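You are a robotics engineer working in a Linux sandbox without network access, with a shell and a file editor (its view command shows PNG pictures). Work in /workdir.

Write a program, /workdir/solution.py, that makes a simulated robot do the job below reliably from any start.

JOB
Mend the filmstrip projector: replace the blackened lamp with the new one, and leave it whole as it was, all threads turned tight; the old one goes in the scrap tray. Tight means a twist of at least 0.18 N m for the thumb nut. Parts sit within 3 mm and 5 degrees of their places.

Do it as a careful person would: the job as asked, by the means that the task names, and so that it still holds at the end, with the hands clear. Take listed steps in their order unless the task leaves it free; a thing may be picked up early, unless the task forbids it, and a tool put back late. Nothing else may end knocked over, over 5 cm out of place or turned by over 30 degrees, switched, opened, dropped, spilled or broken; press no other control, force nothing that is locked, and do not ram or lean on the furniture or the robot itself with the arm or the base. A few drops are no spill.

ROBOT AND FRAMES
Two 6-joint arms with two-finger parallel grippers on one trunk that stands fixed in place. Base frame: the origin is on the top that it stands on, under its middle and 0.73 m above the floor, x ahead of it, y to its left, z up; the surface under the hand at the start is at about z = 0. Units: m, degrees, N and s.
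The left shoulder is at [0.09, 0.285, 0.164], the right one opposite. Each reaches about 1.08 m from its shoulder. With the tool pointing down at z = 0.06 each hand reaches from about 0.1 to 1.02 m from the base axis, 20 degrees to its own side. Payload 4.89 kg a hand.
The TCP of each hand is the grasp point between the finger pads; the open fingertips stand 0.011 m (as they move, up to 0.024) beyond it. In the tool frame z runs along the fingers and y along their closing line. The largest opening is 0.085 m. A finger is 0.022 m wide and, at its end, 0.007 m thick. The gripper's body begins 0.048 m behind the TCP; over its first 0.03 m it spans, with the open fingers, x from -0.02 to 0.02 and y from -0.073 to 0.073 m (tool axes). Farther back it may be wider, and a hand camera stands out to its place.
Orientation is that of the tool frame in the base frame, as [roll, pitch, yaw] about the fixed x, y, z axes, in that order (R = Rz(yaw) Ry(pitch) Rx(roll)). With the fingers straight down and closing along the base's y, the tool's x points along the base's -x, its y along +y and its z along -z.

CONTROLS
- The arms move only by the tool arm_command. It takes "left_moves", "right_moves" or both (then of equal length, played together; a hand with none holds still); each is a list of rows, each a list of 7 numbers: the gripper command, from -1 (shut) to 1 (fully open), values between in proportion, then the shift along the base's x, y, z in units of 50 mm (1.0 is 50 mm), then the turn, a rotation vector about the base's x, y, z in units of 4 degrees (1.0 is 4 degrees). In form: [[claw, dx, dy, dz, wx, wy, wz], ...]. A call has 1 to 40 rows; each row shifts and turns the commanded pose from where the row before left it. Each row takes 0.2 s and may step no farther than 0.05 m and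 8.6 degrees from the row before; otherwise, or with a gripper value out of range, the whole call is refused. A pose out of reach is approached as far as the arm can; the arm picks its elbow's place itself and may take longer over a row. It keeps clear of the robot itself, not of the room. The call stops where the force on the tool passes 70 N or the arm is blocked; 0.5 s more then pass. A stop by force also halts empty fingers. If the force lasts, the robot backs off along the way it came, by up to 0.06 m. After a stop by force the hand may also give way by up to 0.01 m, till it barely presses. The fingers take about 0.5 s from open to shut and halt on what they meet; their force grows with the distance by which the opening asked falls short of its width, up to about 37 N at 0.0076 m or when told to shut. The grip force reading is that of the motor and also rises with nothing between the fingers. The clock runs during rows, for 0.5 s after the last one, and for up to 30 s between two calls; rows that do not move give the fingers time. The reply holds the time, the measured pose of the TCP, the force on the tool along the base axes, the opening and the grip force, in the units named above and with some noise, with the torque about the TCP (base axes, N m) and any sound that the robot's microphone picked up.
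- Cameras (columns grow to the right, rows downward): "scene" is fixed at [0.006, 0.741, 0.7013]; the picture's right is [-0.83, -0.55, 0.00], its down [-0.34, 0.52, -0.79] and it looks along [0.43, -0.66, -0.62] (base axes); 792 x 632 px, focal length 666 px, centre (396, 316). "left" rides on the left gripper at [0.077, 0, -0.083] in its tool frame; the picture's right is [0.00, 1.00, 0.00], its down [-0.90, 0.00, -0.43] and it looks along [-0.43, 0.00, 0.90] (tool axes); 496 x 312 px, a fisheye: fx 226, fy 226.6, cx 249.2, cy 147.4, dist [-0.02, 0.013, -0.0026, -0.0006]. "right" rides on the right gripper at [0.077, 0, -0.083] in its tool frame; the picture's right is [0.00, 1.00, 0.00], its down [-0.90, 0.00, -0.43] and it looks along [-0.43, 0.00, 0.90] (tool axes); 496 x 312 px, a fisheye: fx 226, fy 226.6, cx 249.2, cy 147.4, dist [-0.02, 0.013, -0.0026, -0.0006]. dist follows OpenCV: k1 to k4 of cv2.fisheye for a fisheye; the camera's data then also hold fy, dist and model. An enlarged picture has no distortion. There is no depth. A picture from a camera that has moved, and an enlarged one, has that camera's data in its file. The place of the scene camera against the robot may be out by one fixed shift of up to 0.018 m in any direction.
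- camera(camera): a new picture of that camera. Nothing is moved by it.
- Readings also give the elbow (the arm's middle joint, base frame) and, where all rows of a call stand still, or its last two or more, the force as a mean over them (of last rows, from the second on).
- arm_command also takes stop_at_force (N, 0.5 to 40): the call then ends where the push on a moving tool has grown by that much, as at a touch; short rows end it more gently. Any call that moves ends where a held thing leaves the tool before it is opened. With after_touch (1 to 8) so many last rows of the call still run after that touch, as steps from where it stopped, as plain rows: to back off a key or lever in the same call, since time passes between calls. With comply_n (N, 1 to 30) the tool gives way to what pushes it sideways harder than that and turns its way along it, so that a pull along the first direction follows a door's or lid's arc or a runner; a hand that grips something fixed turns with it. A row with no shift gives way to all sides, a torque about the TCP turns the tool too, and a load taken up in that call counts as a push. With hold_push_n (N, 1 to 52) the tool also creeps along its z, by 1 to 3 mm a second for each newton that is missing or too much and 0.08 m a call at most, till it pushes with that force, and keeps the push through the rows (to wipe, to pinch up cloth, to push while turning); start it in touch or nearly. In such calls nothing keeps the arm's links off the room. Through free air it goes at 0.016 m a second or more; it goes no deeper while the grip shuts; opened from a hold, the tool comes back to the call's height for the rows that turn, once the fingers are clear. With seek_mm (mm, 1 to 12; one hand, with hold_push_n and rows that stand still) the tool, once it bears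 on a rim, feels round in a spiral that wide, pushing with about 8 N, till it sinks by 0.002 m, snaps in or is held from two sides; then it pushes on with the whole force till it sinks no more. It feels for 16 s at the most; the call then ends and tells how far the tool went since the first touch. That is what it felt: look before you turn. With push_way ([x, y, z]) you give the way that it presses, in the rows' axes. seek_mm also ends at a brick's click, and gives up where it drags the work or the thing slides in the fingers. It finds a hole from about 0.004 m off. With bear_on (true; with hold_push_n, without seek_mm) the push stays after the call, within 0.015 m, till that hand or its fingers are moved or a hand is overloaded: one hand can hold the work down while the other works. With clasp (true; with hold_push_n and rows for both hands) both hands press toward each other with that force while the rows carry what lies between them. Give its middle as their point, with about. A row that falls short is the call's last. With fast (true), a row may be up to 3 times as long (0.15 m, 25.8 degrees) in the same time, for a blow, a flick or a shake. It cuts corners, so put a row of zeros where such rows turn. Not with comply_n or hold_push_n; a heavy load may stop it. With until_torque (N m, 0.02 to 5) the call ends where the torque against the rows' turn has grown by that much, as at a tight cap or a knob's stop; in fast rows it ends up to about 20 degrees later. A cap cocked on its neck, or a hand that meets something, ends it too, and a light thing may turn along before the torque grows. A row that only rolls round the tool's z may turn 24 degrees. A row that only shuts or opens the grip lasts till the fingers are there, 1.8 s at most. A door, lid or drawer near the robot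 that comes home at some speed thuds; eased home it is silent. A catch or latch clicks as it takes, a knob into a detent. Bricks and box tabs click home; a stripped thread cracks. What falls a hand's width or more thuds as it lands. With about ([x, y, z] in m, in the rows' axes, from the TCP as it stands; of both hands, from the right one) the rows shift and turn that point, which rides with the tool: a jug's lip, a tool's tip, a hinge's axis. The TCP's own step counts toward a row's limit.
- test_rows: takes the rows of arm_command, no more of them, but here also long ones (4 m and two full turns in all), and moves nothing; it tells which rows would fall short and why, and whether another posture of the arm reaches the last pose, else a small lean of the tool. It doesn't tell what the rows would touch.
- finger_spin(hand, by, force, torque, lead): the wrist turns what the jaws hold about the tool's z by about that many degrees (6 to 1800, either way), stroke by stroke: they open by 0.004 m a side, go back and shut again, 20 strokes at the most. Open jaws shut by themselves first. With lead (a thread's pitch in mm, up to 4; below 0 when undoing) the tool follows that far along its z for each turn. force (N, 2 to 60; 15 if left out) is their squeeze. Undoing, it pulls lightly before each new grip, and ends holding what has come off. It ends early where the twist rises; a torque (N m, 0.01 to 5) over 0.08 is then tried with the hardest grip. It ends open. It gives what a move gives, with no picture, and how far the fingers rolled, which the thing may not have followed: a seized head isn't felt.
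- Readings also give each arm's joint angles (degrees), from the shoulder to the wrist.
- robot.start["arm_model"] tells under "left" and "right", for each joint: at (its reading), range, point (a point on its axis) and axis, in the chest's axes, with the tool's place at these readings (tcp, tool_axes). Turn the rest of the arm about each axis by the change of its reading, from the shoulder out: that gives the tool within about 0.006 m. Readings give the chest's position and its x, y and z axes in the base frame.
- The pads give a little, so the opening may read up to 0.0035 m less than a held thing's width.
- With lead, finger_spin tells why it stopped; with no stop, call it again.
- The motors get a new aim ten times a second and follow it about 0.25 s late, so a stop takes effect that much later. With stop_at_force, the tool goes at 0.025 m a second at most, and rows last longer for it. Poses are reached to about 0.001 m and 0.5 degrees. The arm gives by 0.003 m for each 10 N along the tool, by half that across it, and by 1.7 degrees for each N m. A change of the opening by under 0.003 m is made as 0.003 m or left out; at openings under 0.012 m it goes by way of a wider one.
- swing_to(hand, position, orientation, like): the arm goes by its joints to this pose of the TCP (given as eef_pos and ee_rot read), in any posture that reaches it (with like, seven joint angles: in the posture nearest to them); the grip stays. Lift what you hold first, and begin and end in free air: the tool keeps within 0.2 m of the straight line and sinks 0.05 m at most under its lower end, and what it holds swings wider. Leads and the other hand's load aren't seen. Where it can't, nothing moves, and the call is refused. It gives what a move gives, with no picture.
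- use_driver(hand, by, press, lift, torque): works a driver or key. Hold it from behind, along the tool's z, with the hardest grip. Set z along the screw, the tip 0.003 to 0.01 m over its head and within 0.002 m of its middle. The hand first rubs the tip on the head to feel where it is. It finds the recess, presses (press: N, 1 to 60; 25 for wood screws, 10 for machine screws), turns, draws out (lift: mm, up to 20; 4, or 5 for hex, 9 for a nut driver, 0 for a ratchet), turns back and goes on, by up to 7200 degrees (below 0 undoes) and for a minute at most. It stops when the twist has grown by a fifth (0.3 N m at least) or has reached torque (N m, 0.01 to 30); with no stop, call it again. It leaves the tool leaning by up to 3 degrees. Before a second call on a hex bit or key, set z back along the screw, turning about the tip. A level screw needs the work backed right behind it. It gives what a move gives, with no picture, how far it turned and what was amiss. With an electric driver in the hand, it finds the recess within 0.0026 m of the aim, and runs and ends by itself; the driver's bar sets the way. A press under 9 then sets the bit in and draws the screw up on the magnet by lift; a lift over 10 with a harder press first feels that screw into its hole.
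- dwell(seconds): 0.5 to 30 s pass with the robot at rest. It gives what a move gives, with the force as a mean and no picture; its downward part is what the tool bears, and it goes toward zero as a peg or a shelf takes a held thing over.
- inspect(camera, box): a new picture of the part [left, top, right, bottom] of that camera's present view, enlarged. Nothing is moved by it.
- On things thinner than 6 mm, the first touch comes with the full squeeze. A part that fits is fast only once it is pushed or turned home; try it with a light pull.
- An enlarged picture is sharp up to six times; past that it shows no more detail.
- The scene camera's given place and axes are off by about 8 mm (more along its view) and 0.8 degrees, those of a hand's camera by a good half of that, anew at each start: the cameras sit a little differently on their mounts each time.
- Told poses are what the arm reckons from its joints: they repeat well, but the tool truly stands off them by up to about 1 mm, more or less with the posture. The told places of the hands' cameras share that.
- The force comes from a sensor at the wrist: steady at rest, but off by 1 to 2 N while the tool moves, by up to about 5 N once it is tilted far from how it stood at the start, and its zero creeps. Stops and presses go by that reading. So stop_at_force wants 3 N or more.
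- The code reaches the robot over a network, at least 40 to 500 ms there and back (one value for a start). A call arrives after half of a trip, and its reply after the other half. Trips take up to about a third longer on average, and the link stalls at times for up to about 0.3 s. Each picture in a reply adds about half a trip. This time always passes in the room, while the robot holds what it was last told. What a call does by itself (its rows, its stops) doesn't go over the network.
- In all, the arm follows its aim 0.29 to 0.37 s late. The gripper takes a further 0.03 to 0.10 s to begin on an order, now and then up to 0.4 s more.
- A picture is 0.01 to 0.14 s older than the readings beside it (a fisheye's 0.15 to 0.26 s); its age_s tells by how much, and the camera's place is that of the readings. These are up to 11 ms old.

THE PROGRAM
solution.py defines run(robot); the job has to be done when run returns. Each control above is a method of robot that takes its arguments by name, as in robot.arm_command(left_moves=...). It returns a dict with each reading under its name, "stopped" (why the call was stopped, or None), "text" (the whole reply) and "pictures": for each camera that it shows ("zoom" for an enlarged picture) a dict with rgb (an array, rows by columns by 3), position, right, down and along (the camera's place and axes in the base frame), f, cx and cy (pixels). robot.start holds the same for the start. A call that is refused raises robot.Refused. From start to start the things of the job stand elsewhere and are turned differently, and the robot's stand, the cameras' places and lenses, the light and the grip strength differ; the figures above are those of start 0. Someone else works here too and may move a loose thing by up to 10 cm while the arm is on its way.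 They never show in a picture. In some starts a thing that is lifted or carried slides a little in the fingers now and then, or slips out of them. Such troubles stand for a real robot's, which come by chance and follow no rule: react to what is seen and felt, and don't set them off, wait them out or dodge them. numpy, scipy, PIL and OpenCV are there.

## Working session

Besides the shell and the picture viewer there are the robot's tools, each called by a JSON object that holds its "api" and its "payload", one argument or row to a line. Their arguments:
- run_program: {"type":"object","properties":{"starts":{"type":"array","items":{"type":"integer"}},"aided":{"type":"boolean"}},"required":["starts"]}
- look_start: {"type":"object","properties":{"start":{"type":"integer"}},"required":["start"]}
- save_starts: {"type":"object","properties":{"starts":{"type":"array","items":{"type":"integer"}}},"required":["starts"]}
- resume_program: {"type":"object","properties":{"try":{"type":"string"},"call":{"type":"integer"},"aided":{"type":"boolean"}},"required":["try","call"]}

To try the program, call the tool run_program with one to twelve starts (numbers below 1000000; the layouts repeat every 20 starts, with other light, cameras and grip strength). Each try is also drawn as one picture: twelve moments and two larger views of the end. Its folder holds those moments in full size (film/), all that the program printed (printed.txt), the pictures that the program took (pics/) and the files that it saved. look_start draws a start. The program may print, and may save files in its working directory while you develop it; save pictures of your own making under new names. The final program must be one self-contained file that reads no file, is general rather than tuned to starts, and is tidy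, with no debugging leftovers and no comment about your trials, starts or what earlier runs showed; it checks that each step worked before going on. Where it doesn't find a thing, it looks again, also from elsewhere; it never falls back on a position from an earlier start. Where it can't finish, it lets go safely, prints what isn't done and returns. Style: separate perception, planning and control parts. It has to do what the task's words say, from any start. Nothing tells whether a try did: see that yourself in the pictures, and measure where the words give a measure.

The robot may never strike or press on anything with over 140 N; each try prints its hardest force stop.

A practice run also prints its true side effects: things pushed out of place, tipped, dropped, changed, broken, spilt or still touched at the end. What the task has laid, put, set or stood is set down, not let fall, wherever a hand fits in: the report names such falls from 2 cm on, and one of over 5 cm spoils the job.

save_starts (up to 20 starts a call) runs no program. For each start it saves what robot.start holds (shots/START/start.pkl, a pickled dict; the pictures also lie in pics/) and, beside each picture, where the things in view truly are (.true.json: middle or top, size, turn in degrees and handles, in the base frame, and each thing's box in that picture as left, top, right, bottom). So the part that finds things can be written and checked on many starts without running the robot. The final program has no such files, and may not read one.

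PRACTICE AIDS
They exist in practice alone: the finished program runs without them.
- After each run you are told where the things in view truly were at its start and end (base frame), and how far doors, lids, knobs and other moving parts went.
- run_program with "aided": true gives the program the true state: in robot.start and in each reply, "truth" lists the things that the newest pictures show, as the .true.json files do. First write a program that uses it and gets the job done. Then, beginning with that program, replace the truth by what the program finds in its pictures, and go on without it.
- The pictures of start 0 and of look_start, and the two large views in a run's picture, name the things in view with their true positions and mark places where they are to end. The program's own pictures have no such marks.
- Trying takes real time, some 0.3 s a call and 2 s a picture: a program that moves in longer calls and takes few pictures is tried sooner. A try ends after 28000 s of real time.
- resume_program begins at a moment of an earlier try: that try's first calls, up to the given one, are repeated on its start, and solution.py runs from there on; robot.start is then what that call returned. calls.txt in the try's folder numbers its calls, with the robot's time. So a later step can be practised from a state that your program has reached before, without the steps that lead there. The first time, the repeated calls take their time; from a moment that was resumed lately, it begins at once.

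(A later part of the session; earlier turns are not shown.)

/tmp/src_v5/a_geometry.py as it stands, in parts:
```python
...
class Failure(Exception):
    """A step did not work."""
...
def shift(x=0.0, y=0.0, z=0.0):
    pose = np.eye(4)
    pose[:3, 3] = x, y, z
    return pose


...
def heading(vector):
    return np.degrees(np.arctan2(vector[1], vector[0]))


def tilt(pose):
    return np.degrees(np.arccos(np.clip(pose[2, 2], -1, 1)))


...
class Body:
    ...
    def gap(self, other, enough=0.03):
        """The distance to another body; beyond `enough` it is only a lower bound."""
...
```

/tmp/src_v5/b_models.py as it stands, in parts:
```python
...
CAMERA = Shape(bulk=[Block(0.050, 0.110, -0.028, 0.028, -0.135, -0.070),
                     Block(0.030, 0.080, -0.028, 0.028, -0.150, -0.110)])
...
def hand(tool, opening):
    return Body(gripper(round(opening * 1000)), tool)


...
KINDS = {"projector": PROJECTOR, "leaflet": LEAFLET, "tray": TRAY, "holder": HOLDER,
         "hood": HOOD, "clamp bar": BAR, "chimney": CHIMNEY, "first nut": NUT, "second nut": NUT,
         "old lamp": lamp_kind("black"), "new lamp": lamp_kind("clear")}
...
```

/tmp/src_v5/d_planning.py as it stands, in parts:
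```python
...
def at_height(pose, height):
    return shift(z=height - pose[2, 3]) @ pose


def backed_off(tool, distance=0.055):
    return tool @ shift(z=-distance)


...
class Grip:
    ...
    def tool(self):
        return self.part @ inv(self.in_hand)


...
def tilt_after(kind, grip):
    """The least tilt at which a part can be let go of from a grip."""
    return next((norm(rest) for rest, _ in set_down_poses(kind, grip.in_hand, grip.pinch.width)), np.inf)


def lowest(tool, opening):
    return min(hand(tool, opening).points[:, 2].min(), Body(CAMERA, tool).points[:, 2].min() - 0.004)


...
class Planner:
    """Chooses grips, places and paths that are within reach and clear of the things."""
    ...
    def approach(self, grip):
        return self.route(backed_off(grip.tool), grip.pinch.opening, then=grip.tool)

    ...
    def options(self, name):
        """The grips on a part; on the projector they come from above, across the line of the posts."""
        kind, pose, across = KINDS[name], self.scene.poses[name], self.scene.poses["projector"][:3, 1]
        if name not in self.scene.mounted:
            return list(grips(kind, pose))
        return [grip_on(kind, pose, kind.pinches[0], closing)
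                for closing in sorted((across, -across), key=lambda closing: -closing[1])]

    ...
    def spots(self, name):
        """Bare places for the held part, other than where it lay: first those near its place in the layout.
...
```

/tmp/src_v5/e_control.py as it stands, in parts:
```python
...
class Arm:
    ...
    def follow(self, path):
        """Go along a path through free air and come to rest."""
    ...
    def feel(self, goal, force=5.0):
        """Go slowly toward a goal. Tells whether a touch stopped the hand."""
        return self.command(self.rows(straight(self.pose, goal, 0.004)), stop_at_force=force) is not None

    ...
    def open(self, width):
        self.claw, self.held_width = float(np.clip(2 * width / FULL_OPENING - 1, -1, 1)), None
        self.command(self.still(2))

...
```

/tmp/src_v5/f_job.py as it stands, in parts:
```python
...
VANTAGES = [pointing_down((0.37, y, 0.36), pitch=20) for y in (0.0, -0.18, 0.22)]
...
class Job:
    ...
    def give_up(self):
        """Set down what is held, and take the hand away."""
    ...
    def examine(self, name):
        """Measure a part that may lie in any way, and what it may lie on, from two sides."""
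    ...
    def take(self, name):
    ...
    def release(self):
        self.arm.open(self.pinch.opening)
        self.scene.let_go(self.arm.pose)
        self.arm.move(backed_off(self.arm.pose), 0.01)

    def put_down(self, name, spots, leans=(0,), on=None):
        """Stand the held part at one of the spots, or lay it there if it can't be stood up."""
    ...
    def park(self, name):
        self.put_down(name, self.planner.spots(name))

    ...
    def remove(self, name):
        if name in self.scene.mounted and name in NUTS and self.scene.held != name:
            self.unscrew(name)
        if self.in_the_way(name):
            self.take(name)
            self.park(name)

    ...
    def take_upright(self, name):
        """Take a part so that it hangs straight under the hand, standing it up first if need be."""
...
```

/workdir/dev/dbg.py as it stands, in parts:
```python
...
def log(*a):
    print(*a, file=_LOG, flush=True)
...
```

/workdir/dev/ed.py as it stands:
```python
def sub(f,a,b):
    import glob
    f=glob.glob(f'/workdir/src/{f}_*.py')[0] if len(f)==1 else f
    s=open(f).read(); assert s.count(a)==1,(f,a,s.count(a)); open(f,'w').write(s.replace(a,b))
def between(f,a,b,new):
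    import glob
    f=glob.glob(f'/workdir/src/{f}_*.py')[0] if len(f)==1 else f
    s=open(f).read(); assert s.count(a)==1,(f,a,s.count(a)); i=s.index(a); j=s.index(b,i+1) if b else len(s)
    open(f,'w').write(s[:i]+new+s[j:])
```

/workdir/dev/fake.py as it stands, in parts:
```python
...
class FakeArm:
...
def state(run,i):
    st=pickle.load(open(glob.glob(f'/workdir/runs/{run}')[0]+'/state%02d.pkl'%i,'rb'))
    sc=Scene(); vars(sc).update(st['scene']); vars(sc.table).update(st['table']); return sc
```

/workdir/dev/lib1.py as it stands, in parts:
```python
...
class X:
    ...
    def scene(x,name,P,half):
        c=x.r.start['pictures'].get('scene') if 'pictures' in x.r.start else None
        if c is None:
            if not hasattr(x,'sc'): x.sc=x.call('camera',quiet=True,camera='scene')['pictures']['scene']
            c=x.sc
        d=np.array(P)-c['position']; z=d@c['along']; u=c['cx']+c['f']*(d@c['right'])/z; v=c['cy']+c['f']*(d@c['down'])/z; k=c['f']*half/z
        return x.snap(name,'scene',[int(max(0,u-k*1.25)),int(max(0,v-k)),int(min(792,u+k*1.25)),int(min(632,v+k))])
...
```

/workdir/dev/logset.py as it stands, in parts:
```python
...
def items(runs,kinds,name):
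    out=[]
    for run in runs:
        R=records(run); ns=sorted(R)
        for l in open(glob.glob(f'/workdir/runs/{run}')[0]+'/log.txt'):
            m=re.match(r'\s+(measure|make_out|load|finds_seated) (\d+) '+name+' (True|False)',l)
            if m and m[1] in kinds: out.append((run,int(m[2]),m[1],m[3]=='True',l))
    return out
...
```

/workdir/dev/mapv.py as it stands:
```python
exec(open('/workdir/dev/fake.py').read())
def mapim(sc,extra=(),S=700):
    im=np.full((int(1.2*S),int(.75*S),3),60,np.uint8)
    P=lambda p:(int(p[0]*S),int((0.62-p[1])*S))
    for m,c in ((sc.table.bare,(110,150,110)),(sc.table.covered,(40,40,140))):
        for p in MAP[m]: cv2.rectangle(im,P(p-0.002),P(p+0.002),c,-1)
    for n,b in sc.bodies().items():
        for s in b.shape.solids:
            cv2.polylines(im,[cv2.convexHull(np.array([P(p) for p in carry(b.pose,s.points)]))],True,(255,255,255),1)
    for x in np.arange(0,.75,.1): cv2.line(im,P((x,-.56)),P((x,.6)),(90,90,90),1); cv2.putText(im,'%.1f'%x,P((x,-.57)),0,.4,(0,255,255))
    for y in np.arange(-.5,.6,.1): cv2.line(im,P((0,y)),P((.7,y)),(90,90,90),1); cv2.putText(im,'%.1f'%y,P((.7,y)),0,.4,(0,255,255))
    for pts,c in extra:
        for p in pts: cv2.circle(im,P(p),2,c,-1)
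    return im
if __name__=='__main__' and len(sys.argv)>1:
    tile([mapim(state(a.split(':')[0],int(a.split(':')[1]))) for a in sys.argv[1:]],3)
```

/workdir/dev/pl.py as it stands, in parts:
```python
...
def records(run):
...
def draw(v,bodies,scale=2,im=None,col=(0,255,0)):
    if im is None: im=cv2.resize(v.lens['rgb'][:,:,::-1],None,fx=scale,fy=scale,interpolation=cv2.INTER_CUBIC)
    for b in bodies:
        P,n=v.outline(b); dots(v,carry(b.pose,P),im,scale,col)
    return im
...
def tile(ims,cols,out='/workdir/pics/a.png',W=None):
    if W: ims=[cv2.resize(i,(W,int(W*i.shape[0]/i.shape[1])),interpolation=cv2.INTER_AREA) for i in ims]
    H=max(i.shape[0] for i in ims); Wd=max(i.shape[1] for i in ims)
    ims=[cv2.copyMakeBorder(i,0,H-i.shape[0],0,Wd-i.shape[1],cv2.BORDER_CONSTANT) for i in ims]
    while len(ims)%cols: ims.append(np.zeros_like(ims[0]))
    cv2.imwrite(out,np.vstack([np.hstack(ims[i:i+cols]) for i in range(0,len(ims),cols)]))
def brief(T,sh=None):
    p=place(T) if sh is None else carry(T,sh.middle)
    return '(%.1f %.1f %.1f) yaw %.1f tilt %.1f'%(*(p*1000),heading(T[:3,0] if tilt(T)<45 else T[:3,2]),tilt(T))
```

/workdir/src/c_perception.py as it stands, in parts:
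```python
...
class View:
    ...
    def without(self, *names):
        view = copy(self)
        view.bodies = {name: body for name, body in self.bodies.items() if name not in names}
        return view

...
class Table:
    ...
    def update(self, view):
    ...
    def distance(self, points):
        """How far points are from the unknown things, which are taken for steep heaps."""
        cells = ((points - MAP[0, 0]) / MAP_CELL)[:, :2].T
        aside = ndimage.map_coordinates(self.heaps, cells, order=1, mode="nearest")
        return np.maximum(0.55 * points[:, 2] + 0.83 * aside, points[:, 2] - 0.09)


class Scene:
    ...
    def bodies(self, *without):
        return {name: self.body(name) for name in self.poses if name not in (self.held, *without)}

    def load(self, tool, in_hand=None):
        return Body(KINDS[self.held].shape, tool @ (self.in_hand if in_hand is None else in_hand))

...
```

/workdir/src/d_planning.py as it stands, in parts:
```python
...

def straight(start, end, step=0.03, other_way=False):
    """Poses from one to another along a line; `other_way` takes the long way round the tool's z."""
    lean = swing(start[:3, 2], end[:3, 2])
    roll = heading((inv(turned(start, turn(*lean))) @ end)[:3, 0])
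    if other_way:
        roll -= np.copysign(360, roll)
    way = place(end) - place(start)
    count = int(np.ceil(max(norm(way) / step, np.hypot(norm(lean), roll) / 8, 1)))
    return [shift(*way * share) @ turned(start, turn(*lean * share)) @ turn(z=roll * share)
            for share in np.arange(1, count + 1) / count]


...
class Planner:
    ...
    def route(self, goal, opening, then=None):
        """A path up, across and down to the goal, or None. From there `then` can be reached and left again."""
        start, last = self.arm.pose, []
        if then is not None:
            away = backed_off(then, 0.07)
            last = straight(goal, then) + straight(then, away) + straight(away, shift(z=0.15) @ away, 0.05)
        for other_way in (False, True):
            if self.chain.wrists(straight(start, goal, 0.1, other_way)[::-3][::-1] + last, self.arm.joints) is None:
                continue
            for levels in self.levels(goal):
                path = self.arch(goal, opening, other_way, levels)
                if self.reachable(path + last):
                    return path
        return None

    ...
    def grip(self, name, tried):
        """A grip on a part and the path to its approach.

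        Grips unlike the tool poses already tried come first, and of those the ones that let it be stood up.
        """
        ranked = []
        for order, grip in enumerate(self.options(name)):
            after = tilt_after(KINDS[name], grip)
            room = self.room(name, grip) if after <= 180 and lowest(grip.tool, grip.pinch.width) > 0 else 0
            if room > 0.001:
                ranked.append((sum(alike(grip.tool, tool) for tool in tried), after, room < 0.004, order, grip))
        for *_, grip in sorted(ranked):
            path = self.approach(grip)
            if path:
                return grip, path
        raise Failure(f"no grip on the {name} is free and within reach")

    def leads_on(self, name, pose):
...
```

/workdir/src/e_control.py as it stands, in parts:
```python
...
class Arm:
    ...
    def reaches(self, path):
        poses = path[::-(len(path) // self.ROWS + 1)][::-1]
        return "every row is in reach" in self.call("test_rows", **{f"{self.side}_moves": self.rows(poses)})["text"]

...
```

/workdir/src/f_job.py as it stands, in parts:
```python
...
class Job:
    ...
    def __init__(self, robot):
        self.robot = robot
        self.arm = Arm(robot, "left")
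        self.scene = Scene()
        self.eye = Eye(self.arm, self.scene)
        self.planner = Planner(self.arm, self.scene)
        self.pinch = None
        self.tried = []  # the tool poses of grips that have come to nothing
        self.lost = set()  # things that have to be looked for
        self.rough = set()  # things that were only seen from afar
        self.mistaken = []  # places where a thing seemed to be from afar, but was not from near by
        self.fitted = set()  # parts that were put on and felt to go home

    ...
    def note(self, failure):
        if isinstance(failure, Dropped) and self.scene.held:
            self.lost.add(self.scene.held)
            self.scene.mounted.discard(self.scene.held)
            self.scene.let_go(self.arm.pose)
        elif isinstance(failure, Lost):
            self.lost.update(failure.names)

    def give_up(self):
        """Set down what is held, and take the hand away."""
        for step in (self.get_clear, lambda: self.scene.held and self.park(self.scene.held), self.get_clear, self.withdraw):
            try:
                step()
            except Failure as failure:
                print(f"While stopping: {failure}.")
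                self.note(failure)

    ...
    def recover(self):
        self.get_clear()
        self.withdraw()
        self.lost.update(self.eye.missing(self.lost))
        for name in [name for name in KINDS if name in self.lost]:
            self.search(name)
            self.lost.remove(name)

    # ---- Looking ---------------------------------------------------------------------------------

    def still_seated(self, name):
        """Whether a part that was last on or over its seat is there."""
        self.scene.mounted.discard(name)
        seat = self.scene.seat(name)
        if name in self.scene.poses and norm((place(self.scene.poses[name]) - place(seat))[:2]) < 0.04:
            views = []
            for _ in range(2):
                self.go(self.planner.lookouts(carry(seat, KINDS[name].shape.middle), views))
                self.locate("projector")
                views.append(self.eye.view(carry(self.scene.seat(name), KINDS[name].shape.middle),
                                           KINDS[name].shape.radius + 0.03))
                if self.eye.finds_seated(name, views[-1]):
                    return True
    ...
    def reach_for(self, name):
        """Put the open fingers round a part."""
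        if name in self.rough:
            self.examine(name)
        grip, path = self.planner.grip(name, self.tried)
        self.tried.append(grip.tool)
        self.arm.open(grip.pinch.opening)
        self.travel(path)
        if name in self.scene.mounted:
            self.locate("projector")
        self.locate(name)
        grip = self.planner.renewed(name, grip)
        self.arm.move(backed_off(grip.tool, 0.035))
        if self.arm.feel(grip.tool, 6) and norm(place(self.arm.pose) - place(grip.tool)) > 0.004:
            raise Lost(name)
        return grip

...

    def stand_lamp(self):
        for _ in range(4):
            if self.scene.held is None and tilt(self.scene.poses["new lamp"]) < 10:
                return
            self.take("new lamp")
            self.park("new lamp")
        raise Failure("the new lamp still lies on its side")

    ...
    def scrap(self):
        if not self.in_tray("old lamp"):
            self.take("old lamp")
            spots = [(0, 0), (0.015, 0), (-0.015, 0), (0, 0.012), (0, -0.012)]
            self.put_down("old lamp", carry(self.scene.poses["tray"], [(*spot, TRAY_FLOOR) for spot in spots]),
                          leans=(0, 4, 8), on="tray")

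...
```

```bash
cd /workdir && cat > /tmp/e1.py <<'EOF'
exec(open('dev/ed.py').read())
sub('d','''        start, last = self.arm.pose, []
        if then is not None:
            away = backed_off(then, 0.07)
            last = straight(goal, then) + straight(then, away) + straight(away, shift(z=0.15) @ away, 0.05)
''','''        start, last = self.arm.pose, []
        if then is not None:
            last = [shift(z=rise) @ then for rise in (0, -0.008, 0.03, 0.07, 0)]
            last += [shift(z=rise) @ backed_off(then, 0.07) for rise in (0, 0.07, 0.15)]
''')
sub('e','''        poses = path[::-(len(path) // self.ROWS + 1)][::-1]
''','''        """Whether the arm can follow a path; of a long one, the end is tested in full and the rest at intervals."""
        poses = path[:-10][::len(path) // (self.ROWS - 10) + 1] + path[-10:]
''')
sub('d','''        raise Failure(f"no grip on the {name} is free and within reach")
''','''        raise Hemmed(name)
''')
sub('d','''def straight(''','''class Hemmed(Failure):
    """The hand can't get at a part."""

    def __init__(self, name):
        super().__init__(f"no grip on the {name} is free and within reach")
        self.name = name


def straight(''')
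sub('f','''        self.fitted = set()  # parts''','''        self.hemmed = None  # a part that the hand could not get at
        self.fitted = set()  # parts''')
sub('f','''            self.lost.update(failure.names)
''','''            self.lost.update(failure.names)
        elif isinstance(failure, Hemmed):
            self.hemmed = failure.name
''')
between('f','    def give_up','            try:','''    def give_up(self):
        """Set down what is held, at a free place or else straight under the hand, and take the hand away."""
        for step in (self.get_clear, self.put_away, self.let_down, self.get_clear, self.withdraw):
''')
sub('f','''            self.lost.remove(name)
''','''            self.lost.remove(name)
        if self.hemmed:
            self.make_way()

    def make_way(self):
        """Move the nearest loose part away from the one that the hand could not get at."""
        name, self.hemmed = self.hemmed, None
        body = self.scene.body(name)
        gaps = {other: body.gap(loose, 0.08) for other, loose in self.scene.bodies(name, *self.scene.mounted).items()
                if KINDS[other].pinches}
        self.rough.add(name)
        if min(gaps.values(), default=1) < 0.08:
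            other = min(gaps, key=gaps.get)
            self.take(other)
            self.put_down(other, [spot for spot in self.planner.spots(other) if body.distance(spot) > 0.12])
''')
sub('f','''        if name in self.rough:
            self.examine(name)
''','''        self.put_away()
        if name in self.rough:
            self.examine(name)
''')
sub('f','''    def stand_lamp(self):''','''    def put_away(self):
        if self.scene.held:
            self.park(self.scene.held)

    def let_down(self):
        if self.scene.held and self.arm.feel(at_height(self.arm.pose, 0), 4):
            self.release()

    def stand_lamp(self):''')
sub('f','''            self.take("old lamp")
            spots''','''            self.take_upright("old lamp")
            spots''')
EOF
python /tmp/e1.py; cat > /tmp/t25.py <<'EOF'
exec(open('/workdir/dev/mapv.py').read().split("if __name__")[0])
ims=[]
for run,name,st,rm in (('031_start28','new lamp',11,'chimney'),('031_start33','new lamp',11,None)):
    R=records(run); n=max(R); r=R[n]; sc=state(run,st); sc.poses=dict(r['poses']); sc.mounted=r['mounted']
    if rm: sc.poses[rm]=shift(.2,.3,0)
    arm=FakeArm(int(run.split('start')[1])%20); arm.follow(straight(arm.pose,VANTAGES[0])); pl=Planner(arm,sc)
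    print(run,brief(sc.poses[name],KINDS[name].shape),[ (t['centre'],t.get('yaw'),t.get('tilt')) for t in r['truth'] if name in t['name']])
    out=[]
    for g in pl.options(name):
        gaps={k:min(m.gap(b) for back in (0,.025,.055) for m in (hand(backed_off(g.tool,back),g.pinch.opening),Body(CAMERA,backed_off(g.tool,back)))) for k,b in sc.bodies(name).items()}
        k=min(gaps,key=gaps.get); out.append((float(round(gaps[k]*1000,1)),k,g.pinch.width,round(heading(g.tool[:3,1])),round(180-tilt(g.tool)),float(tilt_after(KINDS[name],g)),float(round(1000*lowest(g.tool,g.pinch.width),1)),pl.approach(g) is not None))
    for o in sorted(out)[::-1][:3]: print('  ',o)
    ls=[l for l in open(r['dir']+'/log.txt') if 'make_out' in l and name in l][-2:]
    for l in ls:
        v=load(run,int(l.split()[1])); ims.append(cv2.resize(draw(v.without(name),[sc.body(name)]),(400,400)))
tile(ims,4,W=330)
EOF
python /tmp/t25.py
```

```text
031_start28 (299.1 181.9 12.8) yaw 15.4 tilt 90.0 [([0.3, 0.182, 0.013], 105.0, 90)]
   (6.1, 'projector', 0.062, 15, 32, 90.0, 4.8, False)
   (5.5, 'projector', 0.062, 15, 0, 90.0, 4.8, True)
   (5.4, 'projector', 0.062, 15, 20, 90.0, 4.8, False)
031_start33 (294.4 84.4 60.4) yaw 0.5 tilt 0.0 [([0.294, 0.085, 0.061], 128.0, 0)]
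   (-6.0, 'projector', 0.0245, -120, 58, 0.0, 61.4, False)
   (-6.7, 'projector', 0.0245, -150, 58, 0.0, 61.4, False)
   (-7.1, 'projector', 0.0245, 90, 20, 0.0, 61.3, True)
```

View /workdir/pics/a.png

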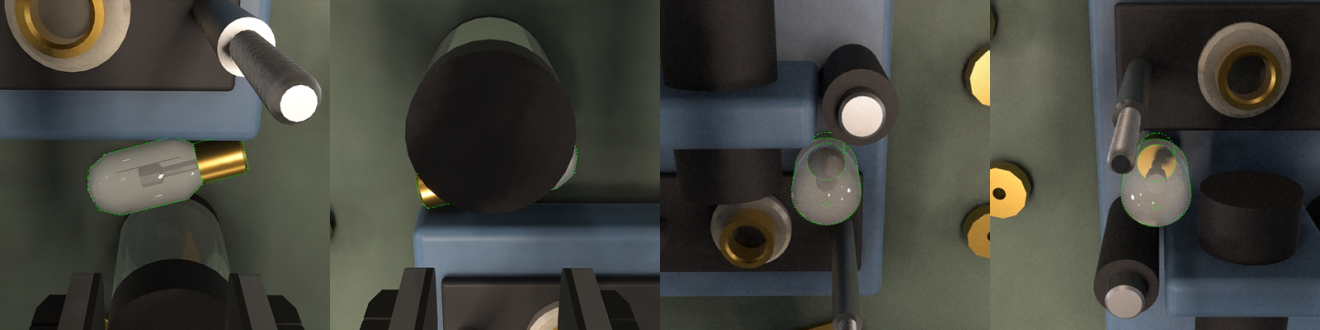

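```bash
cd /workdir && wc -l src/* && cat dev/build.py
```

```text
  195 src/a_geometry.py
  196 src/b_models.py
  490 src/c_perception.py
  320 src/d_planning.py
  139 src/e_control.py
  493 src/f_job.py
 1833 total
"""build.py [final|dbg] [stop=N] [resume=RUN:STEP] [extra=file]"""
import sys,glob,base64,zlib
a=dict(x.split('=') for x in sys.argv[2:])
s='\n\n'.join(open(f).read().strip('\n')+'\n' for f in sorted(glob.glob('/workdir/src/*.py')))
if sys.argv[1]=='dbg':
    s+=open('/workdir/dev/dbg.py').read()+'STOP = %s\n'%a.get('stop')
    if 'resume' in a:
        import pickle
        r,i=a['resume'].split(':'); b=open(f'/workdir/runs/{r}/state{int(i):02d}.pkl','rb').read()
        s+='RESUME = pickle.loads(zlib.decompress(base64.b64decode(%r)))\n'%base64.b64encode(zlib.compress(b))
        print('resume try',r,'call',pickle.loads(b)['n'])
    else: s+='RESUME = None\n'
    if 'extra' in a: s+=open(a['extra']).read()
open('/workdir/solution.py','w').write(s)
compile(s,'solution.py','exec')
```

```bash
cd /workdir && cat src/a_geometry.py src/b_models.py
```

```text
"""Replace the blackened lamp of a filmstrip projector with the new one.

The left arm does the work and looks with its own camera. Lengths are in metres, angles in
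degrees, and poses are 4 x 4 matrices in the base frame unless a name says otherwise.
"""
import itertools
from copy import copy
from dataclasses import dataclass
from functools import lru_cache, partial

import cv2
import numpy as np
from numpy.linalg import inv, norm
from scipy import ndimage
from scipy.optimize import least_squares
from scipy.spatial.transform import Rotation


class Failure(Exception):
    """A step did not work."""


# ==================================================================================================
# Geometry
# ==================================================================================================

def turn(x=0.0, y=0.0, z=0.0):
    """The pose that turns by a rotation vector."""
    pose = np.eye(4)
    pose[:3, :3] = cv2.Rodrigues(np.radians([x, y, z], dtype=float))[0]
    return pose


def shift(x=0.0, y=0.0, z=0.0):
    pose = np.eye(4)
    pose[:3, 3] = x, y, z
    return pose


def place(pose):
    return pose[:3, 3]


def carry(pose, points):
    return np.asarray(points) @ pose[:3, :3].T + place(pose)


def turned(pose, rotation):
    """The pose turned about its own origin by a rotation given in the outer frame."""
    return shift(*place(pose)) @ rotation @ shift(*-place(pose)) @ pose


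def rotation_between(start, end):
    return Rotation.from_matrix(end[:3, :3] @ start[:3, :3].T).as_rotvec(degrees=True)


def swing(start, end):
    """The rotation vector that takes one unit vector to another by the shortest way."""
    axis = np.cross(start, end)
    return axis / max(norm(axis), 1e-12) * np.degrees(np.arctan2(norm(axis), np.dot(start, end)))


def unit(vectors):
    return vectors / np.maximum(norm(vectors, axis=-1, keepdims=True), 1e-12)


def heading(vector):
    return np.degrees(np.arctan2(vector[1], vector[0]))


def tilt(pose):
    return np.degrees(np.arccos(np.clip(pose[2, 2], -1, 1)))


def grid(xs, ys, z=0.0):
    x, y = np.meshgrid(xs, ys, indexing="ij")
    return np.stack([x, y, np.full_like(x, z)], -1)


def line(start, end, step=0.001):
    """Points along a straight edge, each with the edge's direction."""
    start, end = np.asarray(start, float), np.asarray(end, float)
    count = int(np.clip(norm(end - start) / step, 2, 100))
    points = start + np.outer((np.arange(count) + 0.5) / count, end - start)
    return np.c_[points, np.tile(unit(end - start), (count, 1))]


def polygon(corners):
    return np.vstack([line(a, b) for a, b in zip(corners, np.roll(corners, -1, 0))])


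def rectangle(x0, x1, y0, y1, z):
    return polygon([(x0, y0, z), (x1, y0, z), (x1, y1, z), (x0, y1, z)])


def circle(radius, z, x=0.0, y=0.0):
    angle = np.linspace(0, 2 * np.pi, int(max(24, 6000 * radius)), endpoint=False)
    c, s = np.cos(angle), np.sin(angle)
    return np.c_[x + radius * c, y + radius * s, z + 0 * c, -s, c, 0 * c]


def moved(pose, samples):
    """Points with directions (n x 6) in the outer frame."""
    return np.c_[carry(pose, samples[:, :3]), samples[:, 3:] @ pose[:3, :3].T]


def outer_distance(gaps):
    return norm(np.maximum(gaps, 0), axis=-1) + np.minimum(gaps.max(-1), 0)


class Block:
    """A box between two corners."""

    def __init__(self, x0, x1, y0, y1, z0, z1, opaque=True):
        self.opaque = opaque
        self.low, self.high = np.array([x0, y0, z0]), np.array([x1, y1, z1])
        uprights = [line((x, y, z0), (x, y, z1)) for x in (x0, x1) for y in (y0, y1)]
        self.edges = np.vstack([rectangle(x0, x1, y0, y1, z) for z in (z0, z1)] + uprights)
        self.skin = np.empty((0, 6))
        self.points = np.vstack([self.edges[::7, :3], *itertools.product((x0, x1), (y0, y1), (z0, z1))])

    def distance(self, points):
        return outer_distance(np.maximum(self.low - points, points - self.high))


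class Round:
    """A body of revolution about an upright axis, from pairs of height and radius."""

    def __init__(self, *profile, x=0.0, y=0.0, opaque=True):
        self.opaque = opaque
        self.heights, self.radii = np.array(profile, float).T
        self.axis = np.array([x, y])
        self.edges = np.vstack([circle(r, z, x, y) for z, r in (profile[0], profile[-1])])
        self.points = np.vstack([circle(r, z, x, y)[::6, :3] for z, r in profile])
        side = [line((r0, 0, z0), (r1, 0, z1)) for (z0, r0), (z1, r1) in zip(profile, profile[1:])]
        bends = [np.r_[r, 0, z, unit(before[-1, 3:] * (1 - share) + after[0, 3:] * share)]
                 for (z, r), before, after in zip(profile[1:], side, side[1:])
                 for share in np.linspace(0, 1, 12)]
        side = np.vstack(side + bends)
        side[:, 3:] = np.cross([0, 1, 0], side[:, 3:])
        self.skin = np.vstack([moved(shift(x, y) @ turn(z=a), side) for a in range(0, 360, 5)])

    def distance(self, points):
        z = points[..., 2]
        out = norm(points[..., :2] - self.axis, axis=-1) - np.interp(z, self.heights, self.radii)
        along = np.maximum(self.heights[0] - z, z - self.heights[-1])
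        return outer_distance(np.stack([out, along], -1))


class Shape:
    """Solids whose edges show in a picture, marks drawn on them, and bulk that only takes room."""

    def __init__(self, solids=(), marks=(), bulk=()):
        self.solids = [*solids, *bulk]
        self.edges = np.vstack([np.empty((0, 6)), *(solid.edges for solid in solids), *marks])
        self.skin = np.vstack([np.empty((0, 6)), *(solid.skin for solid in solids)])
        self.points = np.vstack([solid.points for solid in self.solids])
        self.middle = np.round((self.points.min(0) + self.points.max(0)) / 2, 3)
        self.radius = norm(self.points - self.middle, axis=1).max()

    def distance(self, points, opaque=False):
        return np.min([solid.distance(points) for solid in self.solids if solid.opaque or not opaque], axis=0)

    def outline(self, eye):
        """Edges and rims as they run for an eye in the shape's frame, hidden ones included."""
        sight = unit(eye - self.skin[:, :3])
        rim = np.abs(np.sum(sight * self.skin[:, 3:], 1)) < 0.045
        rims = np.c_[self.skin[rim, :3], np.cross(sight[rim], self.skin[rim, 3:])]
        return np.vstack([self.edges, rims])


@dataclass
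class Body:
    shape: Shape
    pose: np.ndarray

    @property
    def middle(self):
        return carry(self.pose, self.shape.middle)

    @property
    def points(self):
        return carry(self.pose, self.shape.points)

    def distance(self, points, opaque=False):
        return self.shape.distance(carry(inv(self.pose), points), opaque)

    def gap(self, other, enough=0.03):
        """The distance to another body; beyond `enough` it is only a lower bound."""
        bound = norm(self.middle - other.middle) - self.shape.radius - other.shape.radius
        if bound > enough:
            return bound
        return min(self.distance(other.points).min(), other.distance(self.points).min())


# ==================================================================================================
# Models of the hand and of the things
# ==================================================================================================

FULL_OPENING = 0.085
PAD = 0.011
DOWN = turn(y=180)
CAMERA = Shape(bulk=[Block(0.050, 0.110, -0.028, 0.028, -0.135, -0.070),
                     Block(0.030, 0.080, -0.028, 0.028, -0.150, -0.110)])


def fingertip(opening):
    """How far the fingertips stand beyond the TCP."""
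    return 0.0245 - 0.0135 * (opening / FULL_OPENING) ** 2.6


@lru_cache(maxsize=None)
def gripper(millimetres):
    """The gripper at an opening, in the tool frame."""
    tip, gap = fingertip(millimetres / 1000), millimetres / 2000
    links = [(PAD, 0.008, tip - 0.020, tip), (0.013, 0.015, tip - 0.042, tip - 0.020),
             (0.020, 0.032, -0.050, tip - 0.042)]
    fingers = [Block(-x, x, *sorted((side * gap, side * (gap + thick))), z0, z1)
               for x, thick, z0, z1 in links for side in (-1, 1)]
    return Shape(bulk=fingers + [Block(-0.020, 0.020, -0.073, 0.073, -0.085, -0.048),
                                 Block(-0.039, 0.039, -0.060, 0.060, -0.180, -0.085)])


def hand(tool, opening):
    return Body(gripper(round(opening * 1000)), tool)


# Each tint tests a pixel's redness, blueness and brightness: log ratios, relative to the table's.
TINTS = {
    "table": lambda r, b, v: (r + b < 0.13) & (r > -0.2) & (r < 0.09) & (b > -0.13) & (b < 0.12),
    "blue": lambda r, b, v: (b > 0.13) & (b - r > 0.14),
    "red": lambda r, b, v: (r > 0.6) & (b > -0.3),
    "wood": lambda r, b, v: (r > 0.18) & (r < 0.5) & (b < -0.08) & (b > -0.42),
    "brass": lambda r, b, v: np.where(((b < -0.24) & (r > 0.08) & (r < 0.7)) | ((v > 0.45) & (b < 0.05)) | (v > 0.7),
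                                      1.0, 0.5 * ((b < -0.05) & (r > 0.1) & (r < 0.7))),
    "clear": lambda r, b, v: (r + b > 0.075) & (r < 0.28) & (b > -0.04) & (b - r < 0.13) & (v > -0.8),
    "black": lambda r, b, v: (r + b > 0.11) & (r < 0.45) & (b > -0.1) & (b - r < 0.16) & (v < -0.1),
}


def patch(x0, x1, y0, y1, z, columns=4, rows=4):
    return grid(np.linspace(x0, x1, columns), np.linspace(y0, y1, rows), z).reshape(-1, 3)


def rings(radius, *heights, count=8):
    angle = np.linspace(0, 2 * np.pi, count, endpoint=False)
    return np.array([(radius * np.cos(a), radius * np.sin(a), z) for z in heights for a in angle])


def border(x0, x1, y0, y1, z, count=24):
    points = rectangle(x0, x1, y0, y1, z)[:, :3]
    return points[::len(points) // count]


@dataclass
class Pinch:
    """A way to hold a part. The pads meet `height` up its axis and reach `depth` past that point."""
    height: float
    depth: float
    width: float
    opening: float
    way: tuple = None  # the closing line in the part's frame; None for any diameter
    asides: tuple = (0,)  # how far off the middle of the pads the part may be taken


@dataclass
class Kind:
    """A sort of thing. Its frame stands on the middle of its foot, with z up."""
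    shape: Shape
    patches: list  # (tint, points) that tell it in a picture; "not " before a tint turns the test round
    period: float = 0  # the turn about z after which it looks the same; 0 if it is round
    rests: tuple = ((0, 0),)  # the turns about x and y in which it can lie
    topples: tuple = ()  # turns from which it falls by itself into a more upright rest
    pinches: tuple = ()  # the first is the one with which it goes on the projector
    support: float = 0.4  # the share of its outline that has to show as edges

    def resting(self, rest):
        """The pose in which it lies on the plane z = 0, its middle over the origin."""
        pose = turn(*rest) @ shift(*-self.shape.middle)
        return shift(z=-carry(pose, self.shape.points)[:, 2].min()) @ pose


POST = 0.042
POST_TOP = 0.1505
TRAY_FLOOR = 0.004

# The projector's frame stands under the lamp, with x along the two posts and the lens toward -y.
PROJECTOR = Kind(
    Shape([Block(-0.0622, 0.0622, -0.155, 0.045, 0, 0.027),
           Block(-0.051, 0.051, -0.0255, 0.0255, 0.027, 0.0355),
           *(Round((0.036, 0.005), (0.112, 0.005), x=x) for x in (-POST, POST)),
           *(Round((0.112, 0.003), (0.1495, 0.003), (POST_TOP, 0.002), x=x) for x in (-POST, POST)),
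           *(Round((0.027, 0.012), (0.0925, 0.012), x=x, y=-0.068) for x in (-0.046, 0.046)),
           *(Round((0.0925, 0.0073), (0.1015, 0.007), x=x, y=-0.068) for x in (-0.046, 0.046))],
          bulk=[Block(-0.031, 0.031, -0.072, -0.057, 0.028, 0.107),
                Block(-0.019, 0.019, -0.150, -0.030, 0.055, 0.094),
                Round((0.036, 0.018), (0.042, 0.018)), Round((0.042, 0.011), (0.052, 0.011))]),
    [("blue", np.vstack([patch(-0.056, -0.04, -0.148, -0.1, 0.028, 2), patch(0.04, 0.056, -0.148, -0.1, 0.028, 2),
                         patch(-0.056, 0.056, 0.038, 0.038, 0.028, 8, 1)])),
     ("blue", patch(-0.026, 0.026, -0.065, -0.065, 0.105, 6, 1)),
     ("not blue", patch(-0.012, 0.012, -0.145, -0.085, 0.08, 3)),
     ("not blue", patch(-0.046, 0.046, -0.074, -0.062, 0.092, 2, 3)),
     ("not blue", border(-0.072, 0.072, -0.165, 0.055, 0.028))],
    period=360, support=0.33)

HOOD = Kind(
    Shape([Block(-0.055, 0.055, -0.029, 0.029, 0, 0.104)],
          [rectangle(x - 0.0015, x + 0.0015, -0.02, 0.02, 0.104) for x in 0.008 * np.arange(-2, 3)]),
    [("blue", border(-0.053, 0.053, -0.027, 0.027, 0.102)), ("blue", border(-0.053, 0.053, -0.027, 0.027, 0.002))],
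    period=180, pinches=(Pinch(0.095, 0.010, 0.058, 0.080, (0, 1, 0)),))

# The bar's edges are rounded, so they show inside its bulk.
BAR = Kind(
    Shape([Block(-0.05, 0.05, -0.011, 0.011, 0.0014, 0.0034), Block(-0.0176, 0.0176, -0.007, 0.007, 0.0034, 0.0152)],
          [circle(0.004, z, x) for x in (-POST, POST) for z in (0.0014, 0.0034)],
          [Block(-0.05, 0.05, -0.011, 0.011, 0, 0.0034, opaque=False),
           Block(-0.0176, 0.0176, -0.0066, 0.0066, 0.0034, 0.0166, opaque=False)]),
    [("brass", np.vstack([border(-0.048, 0.048, -0.008, 0.008, 0.002), patch(-0.015, 0.015, -0.004, 0.004, 0.013, 4, 2)]))],
    period=180, rests=((0, 0), (107, 0), (180, 0)), topples=((35, 0), (135, 0)),
    pinches=(Pinch(0.012, 0.0055, 0.014, 0.034, (0, 1, 0)), Pinch(0.0185, 0.0055, 0.0356, 0.052, (1, 0, 0), (0, 0.003, -0.003)),
             Pinch(0.002, 0.0025, 0.022, 0.032, (0, 1, 0)), Pinch(0.0083, 0.005, 0.0166, 0.028, (0, 0, 1))))

CHIMNEY = Kind(
    Shape([Round((0, 0.022), (0.075, 0.022))], [circle(0.022, 0.058), circle(0.022, 0.008)]),
    [("black", np.vstack([rings(0.019, 0.061, 0.073), rings(0.008, 0.067)]))],
    rests=((0, 0), (0, 90), (0, 180)),
    pinches=(Pinch(0.068, 0.008, 0.044, 0.062), Pinch(0.0375, 0.012, 0.044, 0.062), Pinch(0.012, 0.008, 0.044, 0.062),
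             Pinch(0.0375, 0.010, 0.075, FULL_OPENING, (0, 0, 1), (0, 0.010, -0.010))))

NUT = Kind(
    Shape([Round((0.004, 0.0132), (0.014, 0.0132)), Round((0, 0.006), (0.004, 0.006))],
          [circle(0.0032, z) for z in (0, 0.014)]),
    [("brass", rings(0.011, 0.006, 0.013))],
    rests=((0, 0), (0, 90), (0, 180)), topples=((0, 15),), pinches=(Pinch(0.009, 0.006, 0.027, 0.045),))


def lamp_kind(glass):
    return Kind(
        Shape([Round((0, 0.0066), (0.0012, 0.008), (0.018, 0.008)),
               Round((0.018, 0.008), (0.0251, 0.0125), (0.0524, 0.0125), (0.0599, 0.0087), (0.0627, 0.001),
                     opaque=glass == "black")]),
        [(glass, np.vstack([rings(0.010, 0.028, 0.04, 0.052), rings(0.004, 0.058)])),
         ("brass", rings(0.005, 0.005, 0.011, 0.017))],
        rests=((0, 0), (0, 90)), support=0.35,
        pinches=(Pinch(0.041, 0.009, 0.0245, 0.039),
                 Pinch(0.0313, 0.008, 0.062, 0.078, (0, 0, 1), (0, 0.005, -0.005, 0.008, -0.008)),
                 Pinch(0.006, 0.006, 0.016, 0.028)))


TRAY = Kind(
    Shape(marks=[*(rectangle(-0.0555, 0.0555, -0.0454, 0.0454, z) for z in (0.0042, 0.0203)),
                 rectangle(-0.053, 0.053, -0.0428, 0.0428, 0.0203)],
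          bulk=[Block(-0.055, 0.055, -0.045, 0.045, 0, TRAY_FLOOR),
                *(Block(x - 0.002, x + 0.002, -0.045, 0.045, 0, 0.020) for x in (-0.053, 0.053)),
                *(Block(-0.055, 0.055, y - 0.002, y + 0.002, 0, 0.020) for y in (-0.043, 0.043))]),
    [("red", border(-0.051, 0.051, -0.041, 0.041, 0.018)), ("not red", border(-0.064, 0.064, -0.054, 0.054, 0.018))],
    period=180)

HOLDER = Kind(
    Shape([Block(-0.04, 0.04, -0.04, 0.04, 0, 0.010), Round((0.010, 0.013), (0.022, 0.013))]),
    [("wood", border(-0.037, 0.037, -0.037, 0.037, 0.010)), ("not wood", border(-0.047, 0.047, -0.047, 0.047, 0.005))],
    period=90)

LEAFLET = Kind(
    Shape([Block(0, 0.002, -0.21, 0.21, 0, 0.297)]),
    [("clear", np.array([(0, y, z) for y in np.linspace(-0.202, 0.202, 12) for z in (0.008, 0.11)])),
     ("table", patch(-0.012, -0.012, -0.2, 0.2, -0.006, 1, 12)),
     ("not clear", np.array([(0, y, z) for y in (-0.222, 0.222) for z in (0.01, 0.04, 0.07, 0.1)]))],
    period=360, rests=((0, 26.8),))

KINDS = {"projector": PROJECTOR, "leaflet": LEAFLET, "tray": TRAY, "holder": HOLDER,
         "hood": HOOD, "clamp bar": BAR, "chimney": CHIMNEY, "first nut": NUT, "second nut": NUT,
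         "old lamp": lamp_kind("black"), "new lamp": lamp_kind("clear")}


@dataclass
class Seat:
    """Where a part sits on the projector, and how high over that it first meets its guide."""
    pose: np.ndarray
    entry: float


SEATS = {"old lamp": Seat(shift(z=0.042), 0.010), "new lamp": Seat(shift(z=0.042), 0.010),
         "chimney": Seat(shift(z=0.036), 0.006), "clamp bar": Seat(shift(z=0.1115), 0.038),
         "hood": Seat(shift(z=0.030), 0.019),
         "first nut": Seat(shift(-POST, 0, 0.134), 0.016), "second nut": Seat(shift(POST, 0, 0.134), 0.016)}
NUTS = ("first nut", "second nut")
COVERS = ("chimney", "clamp bar", "hood")
SUPPORTS = ("projector", "hood", "tray", "holder")
```

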